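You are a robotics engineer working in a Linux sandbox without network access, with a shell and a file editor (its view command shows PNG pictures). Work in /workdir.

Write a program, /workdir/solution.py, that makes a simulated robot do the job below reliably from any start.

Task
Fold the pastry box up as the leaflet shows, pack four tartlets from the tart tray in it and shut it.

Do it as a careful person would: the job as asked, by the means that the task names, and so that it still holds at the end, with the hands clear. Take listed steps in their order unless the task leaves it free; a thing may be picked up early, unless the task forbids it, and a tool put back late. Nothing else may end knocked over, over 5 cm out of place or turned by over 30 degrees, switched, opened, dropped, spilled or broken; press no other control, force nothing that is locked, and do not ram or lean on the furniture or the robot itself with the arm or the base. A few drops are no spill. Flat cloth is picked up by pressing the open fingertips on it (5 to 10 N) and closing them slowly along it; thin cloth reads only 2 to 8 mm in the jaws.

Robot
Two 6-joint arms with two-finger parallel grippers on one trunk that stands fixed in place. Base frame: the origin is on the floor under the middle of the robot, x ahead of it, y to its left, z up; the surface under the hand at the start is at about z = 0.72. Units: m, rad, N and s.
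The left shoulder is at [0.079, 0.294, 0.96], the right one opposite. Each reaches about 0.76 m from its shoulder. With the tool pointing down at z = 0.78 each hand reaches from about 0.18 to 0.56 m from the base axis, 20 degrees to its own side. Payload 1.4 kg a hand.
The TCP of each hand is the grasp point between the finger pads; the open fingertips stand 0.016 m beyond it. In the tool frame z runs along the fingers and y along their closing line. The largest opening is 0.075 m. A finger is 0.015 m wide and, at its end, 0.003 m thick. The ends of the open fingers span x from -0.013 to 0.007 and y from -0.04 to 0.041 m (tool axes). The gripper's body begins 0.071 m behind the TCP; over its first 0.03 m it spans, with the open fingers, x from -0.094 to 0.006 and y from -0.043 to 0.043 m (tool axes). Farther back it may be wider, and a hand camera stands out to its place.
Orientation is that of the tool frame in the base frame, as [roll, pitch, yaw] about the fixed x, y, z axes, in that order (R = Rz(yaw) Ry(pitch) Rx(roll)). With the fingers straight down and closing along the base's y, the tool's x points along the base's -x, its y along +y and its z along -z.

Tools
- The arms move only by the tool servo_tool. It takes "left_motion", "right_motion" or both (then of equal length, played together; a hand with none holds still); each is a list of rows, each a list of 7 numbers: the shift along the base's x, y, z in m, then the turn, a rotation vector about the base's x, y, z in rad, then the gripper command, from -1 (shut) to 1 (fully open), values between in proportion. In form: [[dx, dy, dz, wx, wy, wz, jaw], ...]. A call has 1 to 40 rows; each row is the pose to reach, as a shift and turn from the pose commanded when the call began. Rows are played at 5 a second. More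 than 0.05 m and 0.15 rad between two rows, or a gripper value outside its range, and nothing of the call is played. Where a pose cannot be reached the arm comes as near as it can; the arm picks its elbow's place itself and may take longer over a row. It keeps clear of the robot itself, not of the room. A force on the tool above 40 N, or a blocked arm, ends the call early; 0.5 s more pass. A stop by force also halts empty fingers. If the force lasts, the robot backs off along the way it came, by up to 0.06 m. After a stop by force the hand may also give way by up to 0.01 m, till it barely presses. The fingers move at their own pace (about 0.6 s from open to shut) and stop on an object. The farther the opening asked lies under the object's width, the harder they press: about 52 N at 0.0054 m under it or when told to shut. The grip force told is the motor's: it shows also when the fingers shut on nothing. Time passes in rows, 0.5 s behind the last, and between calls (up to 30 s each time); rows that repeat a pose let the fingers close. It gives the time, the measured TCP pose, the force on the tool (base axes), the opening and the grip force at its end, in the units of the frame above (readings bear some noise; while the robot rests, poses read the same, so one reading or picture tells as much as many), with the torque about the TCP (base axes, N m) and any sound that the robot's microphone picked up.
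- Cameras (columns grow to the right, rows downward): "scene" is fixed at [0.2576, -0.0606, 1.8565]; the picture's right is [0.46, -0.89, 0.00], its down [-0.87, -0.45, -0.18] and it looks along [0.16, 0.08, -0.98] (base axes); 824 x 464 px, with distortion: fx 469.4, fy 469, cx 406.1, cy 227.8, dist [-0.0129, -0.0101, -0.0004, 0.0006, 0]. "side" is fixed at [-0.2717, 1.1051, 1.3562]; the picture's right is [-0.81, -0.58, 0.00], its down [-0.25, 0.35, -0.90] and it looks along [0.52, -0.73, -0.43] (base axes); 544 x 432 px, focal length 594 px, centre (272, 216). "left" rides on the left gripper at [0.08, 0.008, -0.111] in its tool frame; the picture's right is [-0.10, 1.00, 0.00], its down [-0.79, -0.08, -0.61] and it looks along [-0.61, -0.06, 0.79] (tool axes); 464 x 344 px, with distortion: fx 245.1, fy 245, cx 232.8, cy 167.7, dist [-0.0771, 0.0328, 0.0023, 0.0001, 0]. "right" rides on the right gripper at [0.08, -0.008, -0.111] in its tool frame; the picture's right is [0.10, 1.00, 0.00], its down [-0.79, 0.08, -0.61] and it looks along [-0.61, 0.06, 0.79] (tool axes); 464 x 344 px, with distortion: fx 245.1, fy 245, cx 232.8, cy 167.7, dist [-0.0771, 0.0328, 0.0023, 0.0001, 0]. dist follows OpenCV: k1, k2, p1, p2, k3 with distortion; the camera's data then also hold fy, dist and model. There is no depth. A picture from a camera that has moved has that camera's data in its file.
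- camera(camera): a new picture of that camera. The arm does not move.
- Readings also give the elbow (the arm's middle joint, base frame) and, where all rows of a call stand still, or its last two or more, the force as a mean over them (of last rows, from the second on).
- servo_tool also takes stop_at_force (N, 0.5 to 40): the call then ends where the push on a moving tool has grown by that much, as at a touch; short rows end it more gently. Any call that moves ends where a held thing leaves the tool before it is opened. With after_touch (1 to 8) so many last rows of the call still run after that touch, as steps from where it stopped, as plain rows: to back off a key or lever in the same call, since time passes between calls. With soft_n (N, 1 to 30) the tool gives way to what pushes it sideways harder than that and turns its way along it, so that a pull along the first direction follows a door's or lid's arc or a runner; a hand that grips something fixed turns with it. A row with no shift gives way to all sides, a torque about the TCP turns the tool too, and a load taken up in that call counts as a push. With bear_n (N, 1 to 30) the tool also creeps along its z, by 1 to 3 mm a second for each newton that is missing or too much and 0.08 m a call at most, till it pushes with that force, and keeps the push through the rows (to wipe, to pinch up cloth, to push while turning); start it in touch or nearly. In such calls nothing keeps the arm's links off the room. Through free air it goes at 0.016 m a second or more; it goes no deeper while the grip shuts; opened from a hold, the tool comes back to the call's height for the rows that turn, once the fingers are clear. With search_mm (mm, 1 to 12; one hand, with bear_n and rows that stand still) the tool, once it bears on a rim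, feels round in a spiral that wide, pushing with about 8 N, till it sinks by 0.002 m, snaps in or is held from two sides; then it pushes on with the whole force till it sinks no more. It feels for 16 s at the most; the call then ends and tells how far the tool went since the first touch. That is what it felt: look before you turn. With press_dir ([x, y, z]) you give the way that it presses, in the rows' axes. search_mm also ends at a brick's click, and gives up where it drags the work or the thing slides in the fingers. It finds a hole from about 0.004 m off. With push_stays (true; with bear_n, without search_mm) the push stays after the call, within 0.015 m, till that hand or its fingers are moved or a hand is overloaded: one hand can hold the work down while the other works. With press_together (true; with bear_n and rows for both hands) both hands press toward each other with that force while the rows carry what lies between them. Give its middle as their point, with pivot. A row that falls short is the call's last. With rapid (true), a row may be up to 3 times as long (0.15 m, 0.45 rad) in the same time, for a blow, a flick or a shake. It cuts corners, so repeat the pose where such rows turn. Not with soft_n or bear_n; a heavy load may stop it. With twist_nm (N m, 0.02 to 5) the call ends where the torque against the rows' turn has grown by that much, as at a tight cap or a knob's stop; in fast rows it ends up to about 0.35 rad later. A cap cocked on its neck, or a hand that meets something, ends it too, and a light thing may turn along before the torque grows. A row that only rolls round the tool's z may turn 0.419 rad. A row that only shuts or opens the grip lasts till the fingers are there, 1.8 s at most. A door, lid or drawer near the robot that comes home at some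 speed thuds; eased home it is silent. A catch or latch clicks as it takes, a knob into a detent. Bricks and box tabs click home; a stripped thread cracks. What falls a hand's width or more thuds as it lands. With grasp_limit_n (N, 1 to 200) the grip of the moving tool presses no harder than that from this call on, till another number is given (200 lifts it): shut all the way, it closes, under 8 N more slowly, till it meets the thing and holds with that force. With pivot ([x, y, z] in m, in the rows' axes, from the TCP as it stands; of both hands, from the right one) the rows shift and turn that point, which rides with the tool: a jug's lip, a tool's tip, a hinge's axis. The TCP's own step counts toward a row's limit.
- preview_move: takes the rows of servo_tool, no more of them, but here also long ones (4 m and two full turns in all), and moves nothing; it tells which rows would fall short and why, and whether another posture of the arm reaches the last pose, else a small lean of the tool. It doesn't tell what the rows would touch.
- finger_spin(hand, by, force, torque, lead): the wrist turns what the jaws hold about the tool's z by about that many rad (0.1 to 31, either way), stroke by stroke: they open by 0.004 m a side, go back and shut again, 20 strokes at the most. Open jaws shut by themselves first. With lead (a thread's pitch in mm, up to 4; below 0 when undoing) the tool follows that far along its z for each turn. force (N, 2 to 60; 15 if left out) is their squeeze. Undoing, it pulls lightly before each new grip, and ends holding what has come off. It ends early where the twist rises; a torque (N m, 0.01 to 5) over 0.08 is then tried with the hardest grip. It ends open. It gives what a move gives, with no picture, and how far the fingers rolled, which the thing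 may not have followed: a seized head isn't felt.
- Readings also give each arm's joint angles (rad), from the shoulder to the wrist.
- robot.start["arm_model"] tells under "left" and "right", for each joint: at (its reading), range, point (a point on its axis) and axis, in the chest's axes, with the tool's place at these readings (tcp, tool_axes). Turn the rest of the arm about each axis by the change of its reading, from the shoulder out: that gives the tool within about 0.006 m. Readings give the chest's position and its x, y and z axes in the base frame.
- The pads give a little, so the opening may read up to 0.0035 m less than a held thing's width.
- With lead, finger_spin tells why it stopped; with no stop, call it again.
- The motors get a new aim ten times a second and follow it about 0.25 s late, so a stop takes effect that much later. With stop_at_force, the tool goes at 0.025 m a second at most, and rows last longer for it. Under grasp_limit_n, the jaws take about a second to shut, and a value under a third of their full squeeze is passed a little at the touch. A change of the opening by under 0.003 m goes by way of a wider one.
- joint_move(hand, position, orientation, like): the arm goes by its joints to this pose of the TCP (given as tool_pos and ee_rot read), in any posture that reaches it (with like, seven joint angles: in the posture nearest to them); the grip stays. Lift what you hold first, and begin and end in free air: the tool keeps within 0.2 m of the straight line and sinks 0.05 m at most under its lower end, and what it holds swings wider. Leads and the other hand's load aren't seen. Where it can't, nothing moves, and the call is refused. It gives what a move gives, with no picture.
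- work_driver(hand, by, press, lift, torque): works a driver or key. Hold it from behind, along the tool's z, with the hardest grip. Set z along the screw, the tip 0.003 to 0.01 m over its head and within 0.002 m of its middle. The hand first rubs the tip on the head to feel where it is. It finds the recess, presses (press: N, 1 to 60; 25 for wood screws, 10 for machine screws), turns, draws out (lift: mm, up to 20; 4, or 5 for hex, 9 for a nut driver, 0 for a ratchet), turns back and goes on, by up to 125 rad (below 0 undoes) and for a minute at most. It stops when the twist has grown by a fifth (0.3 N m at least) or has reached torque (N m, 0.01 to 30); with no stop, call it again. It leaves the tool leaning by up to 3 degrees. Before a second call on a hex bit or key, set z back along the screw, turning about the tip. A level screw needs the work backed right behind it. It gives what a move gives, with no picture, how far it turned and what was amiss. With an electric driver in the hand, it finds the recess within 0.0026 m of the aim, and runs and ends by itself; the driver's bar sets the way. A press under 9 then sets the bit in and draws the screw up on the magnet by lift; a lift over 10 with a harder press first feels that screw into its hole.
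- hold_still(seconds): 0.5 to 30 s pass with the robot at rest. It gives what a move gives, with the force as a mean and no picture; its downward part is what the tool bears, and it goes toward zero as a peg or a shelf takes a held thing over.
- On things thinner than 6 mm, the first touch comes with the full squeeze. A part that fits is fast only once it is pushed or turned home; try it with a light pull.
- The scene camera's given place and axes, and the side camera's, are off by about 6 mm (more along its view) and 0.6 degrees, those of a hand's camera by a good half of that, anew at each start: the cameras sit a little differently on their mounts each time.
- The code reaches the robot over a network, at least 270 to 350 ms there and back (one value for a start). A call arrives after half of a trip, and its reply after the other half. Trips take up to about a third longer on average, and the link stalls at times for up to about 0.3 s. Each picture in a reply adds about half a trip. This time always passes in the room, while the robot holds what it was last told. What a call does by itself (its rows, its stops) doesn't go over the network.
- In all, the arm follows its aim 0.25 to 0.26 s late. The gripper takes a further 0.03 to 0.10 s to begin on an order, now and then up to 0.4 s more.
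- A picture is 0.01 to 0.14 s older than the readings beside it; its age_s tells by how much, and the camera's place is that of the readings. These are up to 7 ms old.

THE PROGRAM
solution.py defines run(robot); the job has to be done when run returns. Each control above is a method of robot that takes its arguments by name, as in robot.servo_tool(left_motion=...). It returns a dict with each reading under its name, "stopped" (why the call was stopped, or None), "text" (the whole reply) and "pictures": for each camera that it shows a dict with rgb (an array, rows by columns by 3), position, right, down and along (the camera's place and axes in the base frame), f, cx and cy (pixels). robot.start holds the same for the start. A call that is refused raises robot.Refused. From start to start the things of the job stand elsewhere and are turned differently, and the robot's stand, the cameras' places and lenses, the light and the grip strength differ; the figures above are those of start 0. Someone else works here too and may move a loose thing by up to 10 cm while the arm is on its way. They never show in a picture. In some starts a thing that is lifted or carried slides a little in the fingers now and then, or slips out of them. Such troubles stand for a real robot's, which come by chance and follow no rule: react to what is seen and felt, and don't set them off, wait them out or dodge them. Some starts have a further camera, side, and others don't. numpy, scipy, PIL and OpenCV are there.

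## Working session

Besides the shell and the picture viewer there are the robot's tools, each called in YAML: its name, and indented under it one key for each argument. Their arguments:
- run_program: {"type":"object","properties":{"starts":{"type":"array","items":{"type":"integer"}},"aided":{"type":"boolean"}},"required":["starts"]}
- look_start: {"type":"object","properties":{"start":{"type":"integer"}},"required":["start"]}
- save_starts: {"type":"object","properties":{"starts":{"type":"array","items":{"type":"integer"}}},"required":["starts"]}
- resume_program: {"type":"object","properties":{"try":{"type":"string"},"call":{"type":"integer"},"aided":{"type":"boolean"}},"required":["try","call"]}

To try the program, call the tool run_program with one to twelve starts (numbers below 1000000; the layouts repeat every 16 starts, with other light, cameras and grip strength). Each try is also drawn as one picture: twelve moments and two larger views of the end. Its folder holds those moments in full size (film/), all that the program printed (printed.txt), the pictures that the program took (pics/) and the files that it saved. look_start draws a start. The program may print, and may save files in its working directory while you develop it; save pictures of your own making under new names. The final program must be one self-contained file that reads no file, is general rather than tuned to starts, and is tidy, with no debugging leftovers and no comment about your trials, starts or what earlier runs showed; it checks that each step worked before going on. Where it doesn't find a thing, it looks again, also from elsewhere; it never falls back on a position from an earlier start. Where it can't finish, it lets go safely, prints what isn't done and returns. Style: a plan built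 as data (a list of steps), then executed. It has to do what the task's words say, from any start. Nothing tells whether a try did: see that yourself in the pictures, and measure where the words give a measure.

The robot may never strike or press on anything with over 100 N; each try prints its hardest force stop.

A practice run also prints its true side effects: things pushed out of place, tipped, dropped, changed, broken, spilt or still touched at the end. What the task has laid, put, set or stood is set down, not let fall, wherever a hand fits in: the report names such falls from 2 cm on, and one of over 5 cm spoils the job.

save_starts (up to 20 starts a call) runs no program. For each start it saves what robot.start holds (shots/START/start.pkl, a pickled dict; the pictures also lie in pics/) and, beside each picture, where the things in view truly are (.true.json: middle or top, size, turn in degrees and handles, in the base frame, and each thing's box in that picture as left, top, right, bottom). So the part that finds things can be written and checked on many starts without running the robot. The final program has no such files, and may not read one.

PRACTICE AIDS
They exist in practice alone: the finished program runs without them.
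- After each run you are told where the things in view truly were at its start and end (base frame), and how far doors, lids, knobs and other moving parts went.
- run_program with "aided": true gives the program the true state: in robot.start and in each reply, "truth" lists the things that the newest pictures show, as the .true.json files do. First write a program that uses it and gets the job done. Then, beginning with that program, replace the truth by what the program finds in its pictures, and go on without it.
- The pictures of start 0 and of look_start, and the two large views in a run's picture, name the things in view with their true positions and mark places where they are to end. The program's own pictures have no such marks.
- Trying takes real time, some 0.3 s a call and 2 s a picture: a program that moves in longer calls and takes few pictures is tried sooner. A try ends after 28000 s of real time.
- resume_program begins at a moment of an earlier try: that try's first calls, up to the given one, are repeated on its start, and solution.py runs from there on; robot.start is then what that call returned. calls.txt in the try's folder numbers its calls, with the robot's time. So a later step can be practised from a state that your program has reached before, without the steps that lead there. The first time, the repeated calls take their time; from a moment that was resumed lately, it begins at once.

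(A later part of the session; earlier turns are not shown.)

```bash
cd /workdir && sed -n 1,520p steps.py
```

```text
from core import *
from dev import dbg, aid, f0, keepview, true_tart, begin, finished  # DEV


# ------------------------------------------------------------------ the job

KEPT, KEPT_HELD = 0.5, 0.57  # the share of a bend that a crease keeps: at once, and after some seconds
PARKS = {"left": tool([250, 520, 940], 205), "right": tool([250, -520, 940], 155)}
PADS = np.array([-3.0, 0.0, 6.0])
SLOTS = np.array([(x, y) for x in (-33, 33) for y in (-29, 37)])
TRAY = np.array(symmetric([(160, -50), (160, 50)]), float)
LOOKOUTS = {"left": [(380, 200), (420, 0), (380, 400)], "right": [(370, -300), (560, -260), (560, -80), (370, -100)]}
TUCKING = [(20, 2, 42, 0, (2.5, 1)), (20, -6.5, 42, 0, (3.1, 1)), (16, 2, 17, 0, (4, 5)), (14, -4, 18, 6, (8, 0.5)),
           (5.5, -4, 18, 6, (8, 1)), (5.5, 6, 18, 6, (0, 0.5)), (4, 9, 3, 0, (0, 4)), (0, 12, -5, 0, (0, 5))]
SHUT_FINGERS = np.r_[finger_points(1, 0), finger_points(-1, 0)]


def kept(peak):
    """The angle to which a crease springs back after it was held at a peak."""
    return 0.66 * max(0, peak - 17)


def other(hand):
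    return HANDS[hand == "left"]


def as_leg(leg):
    return Leg(*leg) if isinstance(leg, tuple) else Leg(leg)


def grip(frames, panel, point, back, flip):
    """The tool pose that holds a panel with its fingertips at a point; back is the way from there to the wrist."""
    T = shift(*point, CARD / 2)
    T[:3, 1], T[:3, 2] = (0, 0, flip), (-cos(back), -sin(back), 0)
    T[:3, 0] = np.cross(T[:3, 1], T[:3, 2])
    return frames[NAMES.index(panel)] @ T @ shift(*-finger(0, 0))


def touch(frames, panel, pose, points, gap=0.0):
    """A tool pose, moved out till some of its points just touch a panel's outer face, and then by a gap."""
    k = NAMES.index(panel)
    out, up = -frames[k, :3, 2], -pose[:3, 2]
    out = unit(out - min(0, out @ up) * up)
    steps = np.arange(-15, 60, 0.5)
    local = apply(inverse(frames[k]), apply(pose, points) + steps[:, None, None] * out)
    within = ((beyond(OUTLINES[k], local) < 0) & (local[..., 2] > 0)).any(1)
    return shift(*(steps[within].max(initial=-15) + gap) * out) @ pose


class Job(Cell):
    """The steps of the job."""

    holder = None  # the hand that holds the box down
    tray = None  # the tray's pose
    target = None  # the place where the box is meant to be
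    outward = 0.0  # how much farther out the blank has to lie while it is flat, to stay on the bench
    relocated = False  # whether the box was searched for anew before this try
    packed = loose = ()  # the tartlets in the box, and where the others lie in the room

    def move(self, speed=150, **paths):
        """A stop makes both arms go slack, so a hand that holds the box down presses again after one."""
        done = super().move(speed, **paths)
        if not done and self.holder and self.holder not in paths:
            super().move(80, **{self.holder: [self.goal[self.holder]]})
        return done

    def frames(self, **angles):
        return panel_frames([angles.get(name, self.belief[name]) for name in CREASES])

    def holder_gap(self, hand, pose):
        """How far a hand at a pose in the room is from the other one, if that is holding the box."""
        if self.holder != other(hand):
            return np.inf
        return arm_gap(hull(hand, pose), hull(self.holder, self.belief.true(self.holder, self.reading(self.holder))))

    def slack(self, hand, path, least=-np.inf):
        """The least margin along a path: to the ends of the arm's range, the trunk, the bench, the tray and the other hand."""
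        margins = []
        for leg in map(as_leg, path):
            pose, aim = self.belief.box() @ leg.pose, self.command(hand, leg)
            balls = hull(hand, pose)[:-10]
            above = balls[:, 2] - TABLE - 6
            if self.tray is not None:
                above = np.minimum(above, np.maximum(above - 22, beyond(TRAY, apply(inverse(self.tray), balls))))
            margins += [margin(hand, self.belief.read(hand, pose)), margin(hand, aim), trunk_gap(hull(hand, aim)) / 2,
                        (above - RADII[:-10]).min() / 2, self.holder_gap(hand, pose) / 2 - 5]
            if min(margins) < least:
                break
        return min(margins)

    def choose(self, path, options, enough=6, gap=None, place=None):
        """The first option (a hand and more arguments of path) that is well in reach, else the best one.

        With a place, the path begins where the box is, and is run after the box was carried there.
        """
        most, best, now = -np.inf, None, self.belief
        then = copy.deepcopy(now)
        if place is not None:
            then.expect("box", place, 1)
        for option in options:
            self.belief = then
            slack = self.slack(option[0], path(*option[1:]), most)
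            if gap and slack > most:
                slack = min(slack, gap(*option) / 2)
            self.belief = now
            if place is not None and slack > most:
                slack = min(slack, self.slack(option[0], path(*option[1:])[:1]))
            if slack > most:
                most, best = slack, option
            if most >= enough:
                break
        print("choose", *(x if isinstance(x, str) else round(float(x)) for x in best), f"slack {most:.0f}")  # DEV
        return best

    def travel(self, hand, pose, jaw=None, over=80.0, alone=True):
        """Go to a pose through the air, by the joints, with the fingertips above a height on the way."""
        box, over = self.belief.box(), max(over, self.height() + 15)
        if alone and not self.holder:
            self.park(other(hand))

        def raised(T):
            return shift(z=max(0, over - apply(T, [finger(side, self.jaw[hand]) for side in (1, -1)])[:, 2].min())) @ T

        def in_range(T):
            return np.clip(joints(hand, self.belief.read(hand, box @ T))[0], JOINT_LOW + [4, 4, 25, 4, 4, 4], JOINT_HIGH - 4)

        def posed(q):
            return inverse(box) @ self.belief.true(hand, links(hand, q)[-1])

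        def clear(q):
            q = in_range(raised(posed(q)))
            for _ in range(20):
                if self.holder_gap(hand, box @ posed(q)) < 20:
                    q[0] += 2 if hand == "left" else -2
            return posed(q)
        for _ in range(3):
            q0, q1 = (in_range(raised(T)) for T in (self.pose(hand), pose))
            way = [clear(q0 + part * (q1 - q0)) for part in np.linspace(0, 1, 2 + int(abs(q1 - q0).max() / 20))]
            self.trim[hand] *= 0
            self.move(220, **{hand: [*way[:-1], (way[-1], jaw), pose]}, grasp_limit_n=200)
            if np.linalg.norm(self.lag(hand)[:3]) < 20 and np.linalg.norm(self.lag(hand)[3:]) < 8:
                return
            dbg(self, f"short {f0(self.lag(hand))} q {f0(joints(hand, self.reading(hand))[0])} want {f0(q1)}", hand)  # DEV
            self.aim[hand] = self.reading(hand)
        raise Failed(f"the {hand} hand did not get to its place")

    def park(self, hand):
        if np.linalg.norm((self.reading(hand) - PARKS[hand])[:3, 3]) > 35:
            self.travel(hand, self.in_box(PARKS[hand]), 75, alone=False)

    def in_box(self, pose):
        return inverse(self.belief.box()) @ pose

    def inspect(self, hand, *guesses):
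        """Look at the box from where a hand is. Each guess gives angles that creases may now have, the likeliest first."""
        self.belief.loosen("box", [2, 2, 1] if self.holder else [10, 10, 3])
        view, before, fits = self.view(hand), self.belief["box"][:2], []
        aid(self, view, guesses)  # DEV
        for wide in (False, True):
            for k, guess in enumerate(guesses or [{}]):
                belief = copy.deepcopy(self.belief)
                for name, angle in guess.items():
                    belief.expect(name, angle, 15)
                fits.append((belief.see_box(view, wide) - 0.03 * (k > 0), belief))
            share, belief = max(fits, key=lambda fit: fit[0])
            if share > 0.7:
                break
        self.belief = belief if share >= 0.5 else fits[0][1]
        share += self.mock  # DEV
        dbg(self, f"see {share:.2f}", view=view, names=guesses[0] if guesses else ())  # DEV
        if (share < 0.5 or np.linalg.norm(self.belief["box"][:2] - before) > 45) and not (self.holder or self.relocated):
            raise Failed("the box is not where it was")

    def locate(self):
        """Search for the box: with the scene camera, or else with a hand's camera from above the bench."""
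        self.let_go()
        for hand in HANDS:
            self.park(hand)
        for camera, at in [("scene", None), *(("left", at) for at in LOOKOUTS["left"])]:
            if at:
                self.hover(camera, self.in_box(standing(*at, 0))[:2, 3], 200)
            view = self.view(camera)
            share, belief = self.belief.find_box(view)
            if self.mock: return  # DEV
            if share >= 0.5:
                self.belief = belief
                dbg(self, f"found {share:.2f} {camera} {f0(belief['box'])}", view=view)  # DEV
                return
            dbg(self, f"not found {share:.2f} {camera} {f0(belief['box'])}", view=view)  # DEV
        raise Failed("the box is not to be seen")

    def find_things(self):
        """Find the blank, and the tray by the row of tartlets on it."""
        self.locate()
        self.outward = np.clip(self.belief["box"][0] - 385, 0, 30)
        self.count_tartlets()
        if not self.loose:
            raise Failed("no tartlet is to be seen")
        along = np.linalg.svd(self.loose - np.mean(self.loose, 0))[2][0]
        self.tray = standing(*np.mean(self.loose, 0), np.degrees(np.arctan2(along[1], along[0])))

    def calibrate(self, hand):
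        """Look at the flat blank from several sides, to learn how an arm and its camera are off."""
        self.locate()
        side, before, mounted, shares = 1 if hand == "left" else -1, copy.deepcopy(self.belief), False, []
        for k, (offset, turned) in enumerate([((0, 0, 150), 0), ((0, 60, 100), -55), ((0, -40, 90), 50), ((-20, 40, 50), -10)]):
            at = self.belief.box()[:3, :3].T @ (np.array(offset) * [1, side, 1])

            def path(lean, nearer):
                bearing = self.bearing(hand, at)
                return [self.leaning(hand, at + nearer * np.array([cos(bearing), sin(bearing), 0]), bearing + side * turned, lean)]
            _, *how = self.choose(path, [(hand, lean, nearer) for nearer in (0, 40, -40, 80) for lean in (0, 10, 20, 30)])
            self.travel(hand, path(*how)[0], 75, over=50)
            view = self.view(hand)
            mounted = mounted or self.belief.see_fingers(view, self.opening(hand))
            shares.append(self.belief.see_box(view, wide=k < 2))
            dbg(self, f"cal {shares[-1]:.2f} {mounted}", hand, view=view)  # DEV
        self.park(hand)
        share, after = before.find_box(self.view("scene"))
        dbg(self, f"after {share:.2f} {f0(after['box'] - before['box'])}")  # DEV
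        if self.mock: return  # DEV
        if np.median(shares) < 0.6 or (share >= 0.7 and np.linalg.norm((after.box() - before.box())[:2, 3]) > 10):
            self.belief = before
            raise Failed("the blank did not lie still")

    def off_tray(self, place, room=8, way=(0, 1, 0)):
        """A place for the box, shifted one way till the box leaves some room to the tray."""
        place = np.array(place) + [self.outward * (self.belief["LS"] < 30), 0, 0]
        rim = on_panels(self.frames(), RIM_PANEL, RIM_POINT)
        for far in range(0, 120, 4):
            if beyond(TRAY, apply(inverse(self.tray) @ standing(*place + far * np.array(way)), rim)).min() > room:
                break
        return place + far * np.array(way)

    def slide(self, place):
        """Drag the box to a place. One that lies the wrong way round is turned there, its lid passing the robot."""
        self.target = place
        for _ in range(8):
            off = self.belief["box"] - place
            near = np.hypot(*off[:2]) < 25
            if near and abs(off[2]) < 12:
                return
            if abs(off[2]) < 60:
                self.drag(standing(*place))
            else:
                self.drag(standing(place[0] - 15, place[1], place[2] + off[2] - np.clip(off[2], -70, 70) * (np.hypot(*off[:2]) < 45)))
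        raise Failed("the box does not slide")

    def place_blank(self, place):
        self.slide(self.off_tray(place))

    def drag(self, goal, hand="left"):
        """Slide the box to a pose with two fingertips pressed on its bottom."""
        def path(lean):
            end = self.in_box(goal)
            turned = turn_between(np.eye(4), end)[2]
            start = self.leaning(hand, [0, 0, 2], 180 - self.belief["box"][2] - turned / 2, lean)
            press, along = np.array([0, 0, -12 if abs(turned) > 12 else -7]), end[:3, 3] / max(30, np.linalg.norm(end[:3, 3]))
            return [shift(z=12) @ start, start, (start, None, press)] + [
                (between(np.eye(4), end, part) @ start, None, press + 3 * along) for part in (0.1, 0.5, 1)]
        _, lean = self.choose(path, [(hand, lean) for lean in (0, 10, 20, 30)])
        self.travel(hand, shift(z=50) @ path(lean)[0], 70)
        self.inspect(hand)
        self.move(60, **{hand: path(lean)})
        dbg(self, "dragged", hand)  # DEV
        moved = self.pose(hand) @ inverse(path(lean)[1])
        self.move(100, **{hand: [self.pose(hand), shift(z=70) @ self.pose(hand)]})
        self.carried(moved)
        self.inspect(hand)

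    def carried(self, moved):
        """The box has been moved by this much."""
        box = self.belief.box() @ moved
        yaw = self.belief["box"][2] + np.degrees(np.arctan2(moved[1, 0], moved[0, 0]))
        self.belief.expect("box", [*box[:2, 3], yaw], [15, 15, 8])

    def carry(self, hand, place):
        """Take the box, which a hand is clamping, to a place on the table."""
        self.target = place
        self.belief.expect("box", place, [6, 6, 4])
        self.move(90, **{hand: [self.goal[hand]] * 2})

    def clearance(self, hand, pose, frames, names=NAMES):
        """How far the forearm and the hand's body are from the card."""
        box = self.belief.box()
        return (card_gap(box @ frames, hull(hand, box @ pose)[:-10], names) - RADII[:-10]).min()

    def bearing(self, hand, at):
        """The direction from a point of the box to a hand's shoulder."""
        way = apply(inverse(self.belief.box()), shoulder(hand))[:2] - np.array(at[:2])
        return np.degrees(np.arctan2(way[1], way[0]))

    def leaning(self, hand, at, heading, lean, aside=0.0):
        """A tool pose whose top leans toward its own shoulder, or by an angle aside of it."""
        way = self.bearing(hand, at) + aside
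        return shift(*at) @ turn(-lean * sin(way), lean * cos(way)) @ tool([0, 0, 0], heading)

    def hinge(self, name, along=0.0):
        """A frame under a crease, on its parent: x points out over the flat flap, and y along the crease."""
        parent, point, axis, _ = PANELS[name]
        at = np.array(point) + along * np.abs(axis)
        return self.frames()[NAMES.index(parent)] @ shift(*at) @ turn(z=np.degrees(np.arctan2(axis[0], -axis[1])))

    def hover(self, hand, at, height):
        """Bring a hand's camera over a point."""
        def path(lean):
            return [self.leaning(hand, [*at, height], self.bearing(hand, at), lean) @ shift(z=-max(0, lean - 20) * 3)]
        _, lean = self.choose(path, [(hand, lean) for lean in (0, 10, 20, 30, 40, -10, -20)],
                              gap=lambda _, lean: self.clearance(hand, path(lean)[0], self.frames()) - 10)
        self.travel(hand, path(lean)[0], 75, over=height - 30)

    def survey(self, hand, at, *guesses):
        """Look at the box from above a point of it."""
        self.hover(hand, at, 85)
        self.inspect(hand, *guesses)

    def pinch_up(self, ear, speed=60, squeeze=16, top=48):
        """Raise a flat ear a little: one finger pins its crease, the other takes its end, and the hand rolls in."""
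        length = np.ptp(np.array(PANELS[ear][3])[:, 1])

        def leg(x, z, lean, jaw, press, heading, pitch):
            inner = finger(-1 if heading == 90 else 1, jaw, -1.5)
            pose = shift(x, 0, z) @ turn(y=-lean) @ tool([0, 0, 0], heading, 0, pitch, inner)
            return Leg(self.hinge(ear, 104 * np.sign(PANELS[ear][3][0][0])) @ pose, jaw, (0, 0, -press), inner)
        hand, *how = self.choose(
            lambda *how: [leg(0, 55, -3, 62, 0, *how), leg(0, 0, -3, 62, 20, *how), leg(2, 0, 48, 44, 12, *how)],
            [(hand, heading, pitch) for pitch in (0, 10, -10, 20, -20) for hand in HANDS for heading in (90, 270)])
        jaw = length + 10
        self.travel(hand, leg(-2, 55, -3, jaw, 0, *how).pose, jaw, over=50)
        self.inspect(hand)
        self.move(**{hand: [leg(-2, 12, -3, jaw, 0, *how)]})
        self.settle(hand)
        self.move(45, **{hand: [leg(-2, 3, -3, jaw, 0, *how), leg(-2, -1, -3, jaw, 20, *how)]})
        self.move(40, **{hand: [leg(0, -1, -3, length, 20, *how)._replace(jaw=0)] * 5}, grasp_limit_n=squeeze)
        dbg(self, "closed", hand)  # DEV
        self.move(speed, **{hand: [leg(-2, -1, lean, length, np.interp(lean, [25, 45], [20, 12]), *how)._replace(jaw=0) for lean in np.linspace(-3, top, 4)[1:]]})
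        dbg(self, "rolled", hand)  # DEV
        self.move(200, **{hand: [leg(-3, 3, top, self.opening(hand) + 6, 0, *how), leg(-8, 8, top, 70, 0, *how)]}, grasp_limit_n=200)
        self.move(120, **{hand: [leg(-30, 35, 38, 75, 0, *how), leg(-30, 60, 0, 75, 0, *how)]})
        self.inspect(hand, {ear: 23}, {ear: 0})

    def lever_up(self, side, ear, place, then):
        """Hold a side by its half-raised ear, take the blank to a place, and turn the side up against the table."""
        s, e = np.sign(PANELS[ear][3][1])

        def held(angle, flip, skew):
            frames = self.frames(**{ear: 58, side: angle})
            return grip(frames, ear, (s * 100, e * 106), e * (90 - s * skew), flip) @ shift(-3, 0, 4)

        def stroke(start, sweep, *how):
            return [held(angle, *how) for angle in np.linspace(start, start + sweep, 6)]

        def options(start, hands, flips):
            return [(hand, start, sweep, flip, start + skew) for sweep in (74, 66, 58, 50, 42, 34) if start + sweep < 108
                    for skew in (15, 5, 25, 10, 20, 0, -10, -20) for hand in hands for flip in flips]
        hand, angle, sweep, flip, skew = self.choose(stroke, options(self.belief[side], HANDS, (1, -1)), 2, place=place)
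        near = held(angle, flip, skew)
        self.travel(hand, shift(0, e * 20, 35) @ near, 40, over=45)
        self.inspect(hand)
        self.settle(hand)
        self.move(60, **{hand: [shift(0, e * 20, -3) @ near, (shift(0, e * 6, -3) @ near, 14), (near, 0), near]})
        dbg(self, "clamped", hand)  # DEV
        if self.holds(hand):
            self.carry(hand, place)
        for strokes in range(1, 5):
            if not self.holds(hand):
                break
            self.move(90, **{hand: stroke(angle, sweep, flip, skew)[1:]})
            self.wait(2)
            dbg(self, "turned", hand)  # DEV
            angle = 0.53 * (angle + sweep)
            back = held(angle, flip, skew)
            self.move(100, **{hand: [back]})
            if angle > 46 or strokes == 4:
                if self.holds(hand):
                    self.carry(hand, then)
                break
            _, _, sweep, _, skew = self.choose(stroke, options(angle, [hand], [flip]), 2)
            again = held(angle, flip, skew)
            self.move(100, **{hand: [(back, 9), back, again, again, (again, 0), again]})
            dbg(self, "again", hand)  # DEV
        back = self.goal[hand].pose
        self.move(100, **{hand: [(back, 20), back, back @ shift(z=-45)]})
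        self.survey(hand, (s * 70, e * 50), {side: angle, ear: 30})

    def raise_side(self, side, ear, place, then):
        place, then = self.off_tray(place), self.off_tray(then)
        for _ in range(4):
            if self.belief[ear] < 10:
                self.pinch_up(ear)
            elif self.belief[side] < 40:
                self.lever_up(side, ear, place, then)

    def holds(self, hand):
        """Whether a hand that was told to shut has card between its fingers."""
        return self.opening(hand) > 0.8

    def check_hold(self, hand):
        """Back out if the card is not between the fingers."""
        if not self.holds(hand):
            pose, self.holder = self.pose(hand), None if self.holder == hand else self.holder
            self.move(80, **{hand: [pose @ shift(z=-50)]})
            raise Failed("the card is not in the fingers")

    def bend(self, name, peaks, firsts, depth, seconds, place=None):
        """Clamp a raised flap at some depth from its crease, turn it to a peak and hold it there to take a set."""
        _, point, axis, _ = PANELS[name]
        place = place and self.off_tray(place)
        out, start = np.degrees(np.arctan2(axis[0], -axis[1])), self.belief[name]

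        def held(angle, flip, pitch, along):
            at = point + depth * np.array([cos(out), sin(out)]) + along * np.array(axis)
            return grip(self.frames(**{name: angle}), name, at, out + pitch, flip) @ shift(-2)

        def path(peak, first, *how):
            near = held(first, *how)
            wide = near @ shift(y=-how[0] * 18 * sin(first - start))
            return [(wide @ shift(z=-45), 46), (wide, 46), (near, 0), near] + [
                held(angle, *how) for angle in np.linspace(first, peak, 5)[1:]]
        hand, peak, *how = self.choose(path, [
            (hand, peak, max(start, first), flip, pitch, along) for peak in peaks for first in firsts
            for pitch in (0, 15, -15, 30, -30, 45, -45) for along in (0, -40, 40) for hand in HANDS for flip in (1, -1)], 2)
        self.travel(hand, path(peak, *how)[0][0], 46, over=50)
        self.inspect(hand)
        legs = path(peak, *how)
        self.move(60, **{hand: legs[:4]})
        dbg(self, "clamped", hand)  # DEV
        self.check_hold(hand)
        self.move(80, **{hand: legs[4:]})
        self.wait(seconds)
        dbg(self, "turned", hand)  # DEV
        self.check_hold(hand)
        rest = held(kept(peak), *how[1:])
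        self.move(100, **{hand: [held((peak + kept(peak)) / 2, *how[1:]), rest]})
        if place is not None:
            self.carry(hand, place)
        self.move(100, **{hand: [(rest, 30), rest, rest @ shift(z=-70 + depth)]})
        self.inspect(hand, {name: kept(peak)})

    def hold(self, hand, at, force=14):
        """Pin the bottom of the box with shut fingers."""
        if self.holder == hand:
            return
        self.let_go()

        def path(heading, lean, aside):
            pose = self.leaning(hand, [*at, CARD][:3], heading, lean, aside)
            return [Leg(shift(z=60) @ pose, 0), shift(z=3) @ pose, Leg(pose, 0, (0, 0, -force))]
        own = (90 if hand == "left" else 270) - self.belief["box"][2]
        aside = (own - self.bearing(hand, at) + 180) % 360 - 180
        _, *how = self.choose(path, [(hand, own + (90 if hand == "left" else -90), lean, part * aside)
                                     for lean in (30, 38, 45) for part in (1, 0.5, 0)])
        self.travel(hand, path(*how)[0].pose, 0)
        self.inspect(hand)
        self.move(80, **{hand: path(*how)[1:]})
        self.holder = hand
        dbg(self, "pinned", hand)  # DEV

    def hold_front(self, place, hand="right"):
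        """Clamp the locked front wall, take the box to a place, and hold it down there."""
        def path(x, pitch, flip):
            pose = shift(y=3.5) @ grip(self.frames(), "FW", (x, -110), pitch - 90, flip) @ shift(-2)
            return [(shift(z=55) @ pose, 30), (pose, 30), (pose, 0), pose, Leg(about(pose[:3, 3], x=-3) @ pose, 0, (0, 0, -6))]
        if self.holder == hand:
            pressing = self.goal[hand]
            if np.allclose(place, self.target, atol=5):
                return
        else:
            self.let_go()
            _, *how = self.choose(path, [(hand, x, pitch, flip) for pitch in (0, -15, -30) for x in (0, -25) for flip in (1, -1)],
                                  place=place)
            self.travel(hand, *path(*how)[0], over=70)
            self.inspect(hand)
            self.settle(hand)
            *legs, pressing = path(*how)
            self.move(60, **{hand: legs[1:]}, grasp_limit_n=25)
            dbg(self, "clamped", hand)  # DEV
            self.check_hold(hand)
            self.move(60, **{hand: [pressing]})
            self.holder = hand
        self.park(other(hand))
        self.move(60, **{hand: [pressing.pose]})
        self.carry(hand, place)
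        self.settle(hand)
        self.move(60, **{hand: [pressing]})
        dbg(self, "holding", hand)  # DEV
        self.check_hold(hand)

    def let_go(self):
        """The hand that holds the box down, if there is one, lets go of it."""
        hand, self.holder = self.holder, None
        if hand:
            pose, jaw = self.goal[hand].pose, max(self.jaw[hand], 40 * self.holds(hand))
            self.move(80, **{hand: [pose, (pose, jaw), pose, shift(z=70) @ pose]})

    def sweep(self, hand, name, place, options, peak, force, seconds, gap):
        """Push a flap round its crease with a finger, and hold it there so that it takes a set.

        place(angle, gap, *option) is the leg that brings the finger to the flap, or near it, at that angle.
        """
        def path(*how):
            def pressing(angle):
                push = force * max(angle - start + 20, KEPT * angle) / 70
                return place(angle, 0, *how)._replace(push=push * self.frames(**{name: angle})[NAMES.index(name)][:3, 2])

            def above(leg):
                return leg._replace(pose=shift(z=55 - apply(leg.pose, leg.point)[2]) @ leg.pose)
            start = self.belief[name]
            first, last = place(start, 11, *how), place(KEPT_HELD * peak, 10, *how)
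            back = [place(angle, 0, *how) for angle in np.linspace(peak, KEPT_HELD * peak, 4)[1:]]
            return [above(first), first, *map(pressing, np.linspace(start, peak, 2 + int((peak - start) / 15)))], [
                *back, last, above(last)]
        _, *how = self.choose(lambda *how: path(*how)[0], [(hand, *option) for option in options], 5, lambda _, *how: gap(path(*how)[0]))
        self.travel(hand, *path(*how)[0][0][:2], over=55)
        self.inspect(hand)
        there, back = path(*how)
        self.move(90, **{hand: there[:2]})
        self.move(50, **{hand: there[2:]})
        dbg(self, "swept", hand)  # DEV
        self.settle(hand, within=2)
```

```bash
cd /workdir && sed -n 520,790p steps.py
```

```text
        self.settle(hand, within=2)
        self.wait(seconds)
        dbg(self, "held", hand)  # DEV
        self.move(120, **{hand: back})
        self.inspect(hand, {name: KEPT_HELD * peak}, {name: self.belief[name]})

    def fold_ear(self, hand, ear, goal):
        s, e = np.sign(PANELS[ear][3][1])

        def place(angle, gap, heading, lean):
            frames = self.frames(**{ear: angle})
            at = apply(frames[NAMES.index(ear)], (s * 98, e * 117, 0))
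            return Leg(touch(frames, ear, self.leaning(hand, [*at[:2], 16], heading + s * e * (angle - 70) / 2, lean), SHUT_FINGERS, gap), 0)

        def gap(legs):
            return min(card_gap(self.frames(), apply(leg.pose, SHUT_FINGERS), [PANELS[ear][0]]).min() for leg in legs[2:]) - 6
        toward = np.degrees(np.arctan2(-e * cos(70), s * sin(70)))
        options = [(toward + turned, lean) for lean in (0, 10, 20, 30) for turned in (0, 25, -25, 50, -50, 75, -75, 100, -100)]
        self.hold(other(hand), (0, -45 if e > 0 else 40))
        self.sweep(hand, ear, place, options, goal / KEPT_HELD, 1.3, 4, gap)

    def tip_over(self, wall, place):
        """Clamp a side and tip the box over the crease of its front or back wall, so that the table bends the wall."""
        self.let_go()
        e, place = np.sign(PANELS[wall][1][1]), self.off_tray(place)

        def tipped(angle):
            return about((0, e * 86.5, CARD / 2), x=-e * angle)

        def path(peak, side, flip, pitch, y):
            s = np.sign(PANELS[side][1][0])
            near = grip(self.frames(), side, (s * 93, y), 90 - s * (90 + pitch), flip) @ shift(-2)
            return [(shift(z=45) @ near, 30), (near, 30), (near, 0), near] + [
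                Leg(tipped(angle) @ near, 0, (0, 0, -5 * angle / peak)) for angle in np.linspace(0, peak, 6)[1:]]

        def gap(hand, peak, *how):
            return min(self.clearance(hand, leg.pose, tipped(angle) @ self.frames(**{wall: angle}))
                       for leg, angle in zip(path(peak, *how)[4:], np.linspace(0, peak, 6)[1:]))
        hand, *how = self.choose(path, [(hand, peak, side, flip, -e * pitch, -e * y) for peak in (80, 72, 64, 56) for y in (0, 50)
                                        for pitch in (30, 15, 0) for side in ("LS", "RS") for hand in HANDS for flip in (1, -1)], 2, gap, place)
        self.travel(hand, path(*how)[0][0], 30, over=50)
        self.inspect(hand)
        legs = path(*how)
        self.move(60, **{hand: legs[:4]})
        dbg(self, "clamped", hand)  # DEV
        self.check_hold(hand)
        self.carry(hand, place)
        self.check_hold(hand)
        self.move(80, **{hand: legs[4:]})
        self.wait(5)
        dbg(self, "tipped", hand)  # DEV
        self.check_hold(hand)
        self.move(80, **{hand: legs[:2:-1]})
        dbg(self, "back", hand)  # DEV
        self.move(100, **{hand: [legs[1], legs[1], legs[0]]})
        self.inspect(hand, {wall: 29})

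    def curl_front(self):
        """Clamp the inner wall and the wall top together, and bend them up from the front wall, which bears on the table."""
        self.let_go()
        y = PANELS["WT"][1][1] - 2.5

        def held(angle, wall, x, pitch, flip):
            return grip(self.frames(FW=wall, WT=angle - wall - 2, IW=2), "IW", (x, y), pitch - 90, flip) @ shift(-2)

        def turning(peak, ahead):
            wall = self.belief["FW"]
            first = wall + self.belief["WT"] + ahead
            return [(angle, np.interp(angle, [wall + 15, max(75, first + 30)], [wall, 0])) for angle in np.linspace(first, peak, 7)]

        def path(peak, ahead, *how):
            near = held(*turning(peak, ahead)[0], *how)
            flap = grip(self.frames(), "IW", (how[0], y), -90, 1)
            wide = shift(*apply(flap, finger(0, 0)) - apply(near, finger(0, 0))) @ near
            return [(wide @ shift(z=-60), 30), (wide, 30), (wide, 0), near] + [
                Leg(held(angle, wall, *how), 0, (0, 0, -np.interp(angle, [45, 90], [0, 7]))) for angle, wall in turning(peak, ahead)[1:]]

        def gap(hand, peak, ahead, *how):
            pose, walls = held(peak, 0, *how), ["RS", "LS", "RFE", "LFE"]
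            return min(card_gap(self.frames(), apply(pose, SHUT_FINGERS), walls).min(), self.clearance(hand, pose, self.frames(), walls))
        hand, peak, ahead, *how = self.choose(path, [
            (hand, peak, ahead, x, pitch, flip) for peak in (125, 118, 110) for ahead in (0, 10, 20)
            for pitch, x in ((0, -10), (0, 10), (-15, 0), (15, 0), (-30, 12), (30, -12), (-40, 20), (40, -20))
            for hand in HANDS for flip in (1, -1)], 2, gap)
        self.travel(hand, path(peak, ahead, *how)[0][0], 30, over=70)
        self.inspect(hand)
        legs = path(peak, ahead, *how)
        self.move(60, **{hand: legs[:2]})
        self.settle(hand, within=0.8)
        dbg(self, "around", hand)  # DEV
        self.move(60, **{hand: legs[2:4]})
        dbg(self, "clamped", hand)  # DEV
        self.check_hold(hand)
        self.move(80, **{hand: legs[4:]})
        dbg(self, "turned", hand)  # DEV
        self.wait(6)
        dbg(self, "held", hand)  # DEV
        self.check_hold(hand)
        rest = held(kept(peak) + 25, 25, *how)
        self.move(80, **{hand: [held(peak - 15, 5, *how), rest]})
        dbg(self, "back", hand)  # DEV
        self.move(100, **{hand: [(rest, 24), rest, rest @ shift(z=-60)]})
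        self.inspect(hand, {"FW": 18, "WT": kept(peak) - 6, "IW": 5})

    def roll_front(self):
        if not self.clicks:
            if self.belief["WT"] < 45 and self.angle("FW+WT+IW") < 100:
                self.curl_front()
            self.hold("left", (0, 35), 26)
            self.lock_front("right")
        if not self.clicks:
            raise Failed("the tabs did not click")

    def lock_front(self, hand):
        """Raise the front wall with one finger, tip its curled end over the ears with the other, and squeeze it home."""
        def leg(y, z, lean, jaw, push, heading, pitch):
            tip = finger(-1 if heading == 180 else 1, jaw, -1.5)
            return Leg(shift(0, y, z) @ turn(x=lean) @ tool([0, 0, 0], heading, 0, pitch, tip), jaw, (0, *push), tip)

        def behind(angle):
            wall = self.frames(FW=angle)[NAMES.index("FW")]
            at = apply(wall, (0, -124.5, 0)) + (0, 5.4, -5.9) if angle < 48 else apply(wall, (0, -116.5, 0))
            return at[1], max(4, at[2])

        def paths(*how):
            start = self.belief["FW"]
            y, z = behind(start)
            rising = [(*behind(a), 42, 62, (a - start) / 22 * np.array([sin(a), cos(a)])) for a in np.linspace(start, 84, 8)]
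            return [[leg(*row, *how) for row in rows] for rows in [
                [(y - 62, z + 60, 42, 62, (0, 0))], [(y - 9, z, 42, 62, (0, 0))], rising[:4], rising[4:],
                [(-91, 31, 56, 62, (3, 0)), (-91, 31, 56, 42, (3, 0)), (-91, 31, 40, 38, (1, -3))], [(-91, 31, 22, 33, (-1.5, -7))],
                [(-91, 30, 5, 30, (-2.5, -9))]]]
        _, *how = self.choose(lambda *how: sum(paths(*how), []), [
            (hand, heading, pitch) for pitch in (0, 10, -10, 20, -20, 30, -30) for heading in (180, 0)], 4)
        self.travel(hand, paths(*how)[0][0].pose, 62, over=75)
        self.inspect(hand)
        self.clicks += self.mock  # DEV
        for k, (*legs, step) in enumerate(paths(*how)[1:]):
            self.move(50, **{hand: [*legs, step]})
            if k == 2:
                self.wait(8)
            self.settle(hand, within=2, limit=20)
            dbg(self, f"aim {f0(apply(step.pose, step.point)[1:])} has {f0(apply(self.pose(hand), step.point))}", hand)  # DEV
        for press in (7, 10, 13, 16, 19, 22):
            low = apply(self.pose(hand), step.point)[2] < 27
            self.trim[hand] *= not low
            step = leg(-90, 5 if low else 26, 0, 28, (0 if low else -1 - press / 8, -press * (0.6 if low else 1)), *how)
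            self.move(50, **{hand: [step, step]})
            dbg(self, f"press {press} has {f0(apply(self.pose(hand), step.point))}", hand)  # DEV
            if apply(self.pose(hand), step.point)[2] < 10:
                shut = leg(-88.5, 6, 0, 10, (0, 0), *how)
                self.move(40, **{hand: [shut._replace(jaw=0)] * 4})
                dbg(self, "squeezed", hand)  # DEV
                self.move(40, **{hand: [shut._replace(jaw=12)] * 3 + [shut._replace(jaw=28)] * 2})
                dbg(self, "opened", hand)  # DEV
            if self.clicks:
                break
        self.move(80, **{hand: [leg(-97, 80, 0, 28, (0, 0), *how)]})
        states = [(89, 83, 97)] if self.clicks else [(55, 55, 20), (55, 25, 70), (20, 55, 20), (83, 60, 105)]
        self.inspect(hand, *(dict(zip(("FW", "WT", "IW"), state)) for state in states))

    def turn_flap(self, name, panel, grips, peaks, aheads=(0,), lifts=((0, 0),), hand="left"):
        """Clamp a panel that stands free, and turn it round a crease to a peak; the lid is lifted or lowered to suit."""
        def shape(angle, lift):
            return self.frames(**{"BW": self.belief["BW"] + lift, name: angle})

        def held(angle, lift, x, y, back, flip):
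            return grip(shape(angle, lift), panel, (x, y), back, flip) @ shift(-2)

        def path(peak, ahead, first, last, *how):
            start = self.belief[name]
            near = held(start + ahead, first, *how)
            wide = shift(*apply(held(start, 0, *how), finger(0, 0)) - apply(near, finger(0, 0))) @ near
            return [(wide @ shift(z=-45), 36), (wide, 36), (wide, 0), wide, near] + [
                held(*turned, *how) for turned in np.linspace((start + ahead, first), (peak, last), 7)[1:]]

        def gap(_, peak, ahead, first, last, *how):
            return 9 if card_gap(shape(peak, last), apply(held(peak, last, *how), SHUT_FINGERS), ["LID"]).min() > -1 else -9
        _, peak, ahead, first, last, *how = self.choose(path, [
            (hand, peak, ahead, *lift, *how) for peak in peaks for ahead in aheads for lift in lifts for how in grips], 3, gap)
        outside = path(peak, ahead, first, last, *how)[0][0]
        self.travel(hand, outside, 36)
        self.inspect(hand)
        legs = path(peak, ahead, first, last, *how)
        self.move(60, **{hand: legs[:2]})
        self.settle(hand)
        self.move(60, **{hand: [legs[2]] * 2 + legs[3:4]})
        dbg(self, "clamped", hand)  # DEV
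        self.check_hold(hand)
        self.move(80, **{hand: legs[4:]})
        dbg(self, "turned", hand)  # DEV
        self.settle(hand, within=2)
        self.wait(10 if peak >= peaks[2] else 3)
        dbg(self, "held", hand)  # DEV
        self.check_hold(hand)
        *back, rest = [held(*turned, *how) for turned in np.linspace((peak, last), (kept(peak), 0), 4)[1:]]
        self.move(100, **{hand: [*back, rest]})
        dbg(self, "back", hand)  # DEV
        self.move(100, **{hand: [(rest, 24), rest, rest @ shift(z=-45)]})
        self.inspect(hand, {"BW": self.belief["BW"] + 0.6 * last, name: kept(peak)})

    def height(self):
        return on_panels(self.frames(), RIM_PANEL, RIM_POINT)[:, 2].max()

    def raise_lid(self, place):
        self.hold_front(self.off_tray(place))
        self.turn_flap("BW", "TUCK", [(x, 296, 90 + pitch, flip) for pitch in (0, 15, -15, 30) for x in (0, -30, 30)
                                      for flip in (1, -1)], (100, 92, 86), (0, 15))

    def fold_wing(self, wing, place):
        self.hold_front(self.off_tray(place))
        s = np.sign(PANELS[wing][1][0])
        grips = [(s * 98, 259, 90 - s * out, flip * s) for out, flip in ((30, -1), (15, -1), (45, -1), (45, 1), (60, 1), (0, -1), (-10, -1))]
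        for _ in range(3):
            if self.belief[wing] < 84:
                self.turn_flap(wing, wing, grips, (150, 146, 142, 135, 124, 112, 100), (0, 15), ((0, 0), (10, 20), (20, 25)))

    def fold_tuck(self, place):
        self.hold_front(self.off_tray(place))
        self.turn_flap("TUCK", "TUCK", [(x, 299, 90 + pitch, flip) for pitch in (0, 20, -20, 40, -40) for x in (0, -30, 30)
                                        for flip in (1, -1)], (104, 100, 96), (0, 15), ((0, 0), (0, -10), (0, -20)))

    def bring_to_tray(self, place):
        self.hold_front(self.off_tray(place, 16, (-0.4, 1, 0)))
        self.let_go()

    def tartlets(self, camera):
        """The tartlets that a camera sees, in the box frame."""
        view = self.view(camera)
        keepview(self, view)  # DEV
        return [apply(inverse(self.belief.box()), [*at, TABLE])[:2] for at in find_tartlets(view, self.belief.eye(view))]

    def count_tartlets(self, hand="right"):
        """Find the tartlets that are in the box and those that are not; a hand looks for any that the scene hides."""
        self.park(hand)
        known = self.tartlets("scene")
        for spot in [*[self.belief["box"][:2]] * (self.target is not None), *self.loose, *LOOKOUTS[hand]]:
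            at = self.in_box(standing(*spot, 0))[:2, 3]
            if len(known) < 4 and all(np.linalg.norm(at - old) > 30 for old in known):
                self.hover(hand, at, 140)
                known += [at for at in self.tartlets(hand) if all(np.linalg.norm(at - old) > 45 for old in known)]
        self.packed = [at for at in known if abs(at).max() < 85]
        self.loose = [apply(self.belief.box(), [*at, 0])[:2] for at in known if abs(at).max() >= 85]
        print("tartlets", [f0(a) for a in self.packed], [f0(a) for a in self.loose])  # DEV

    def pack(self, count):
        misses = 0
        for _ in range(2 * count):
            self.survey("right", (0, 0))
            self.count_tartlets()
            if len(self.packed) >= count or not self.loose:
                break
            misses = 0 if self.pack_one(20 - 7 * (misses % 2)) else misses + 1
            if self.mock: return  # DEV
        if len(self.packed) < count:
            raise Failed(f"{len(self.packed)} tartlets are in the box")

    def pack_one(self, depth, hand="right"):
        """Take the farthest loose tartlet and set it down in a free corner of the box. Returns whether it was carried."""
        def held(at, height, tilt, turned):
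            return tool([*at, height], self.bearing(hand, at) + turned, 0, tilt, PADS)

        def room(pose, opening, others):
            points = apply(pose, np.r_[finger_points(1, opening), finger_points(-1, opening)])
            return min(card_gap(self.frames(), points, CREASES).min(), self.clearance(hand, pose, self.frames()), *(
                np.maximum(np.linalg.norm(points[:, :2] - at, axis=1) - 27, points[:, 2] - 22).min() for at in others))

        def best(at, tilt, opening, others):
            def merit(turned):
                poses = [held(at, height, tilt, turned) for height in (20, 66)]
                return min(self.slack(hand, poses), room(poses[0], opening, others), 6) - abs(turned) / 100
```

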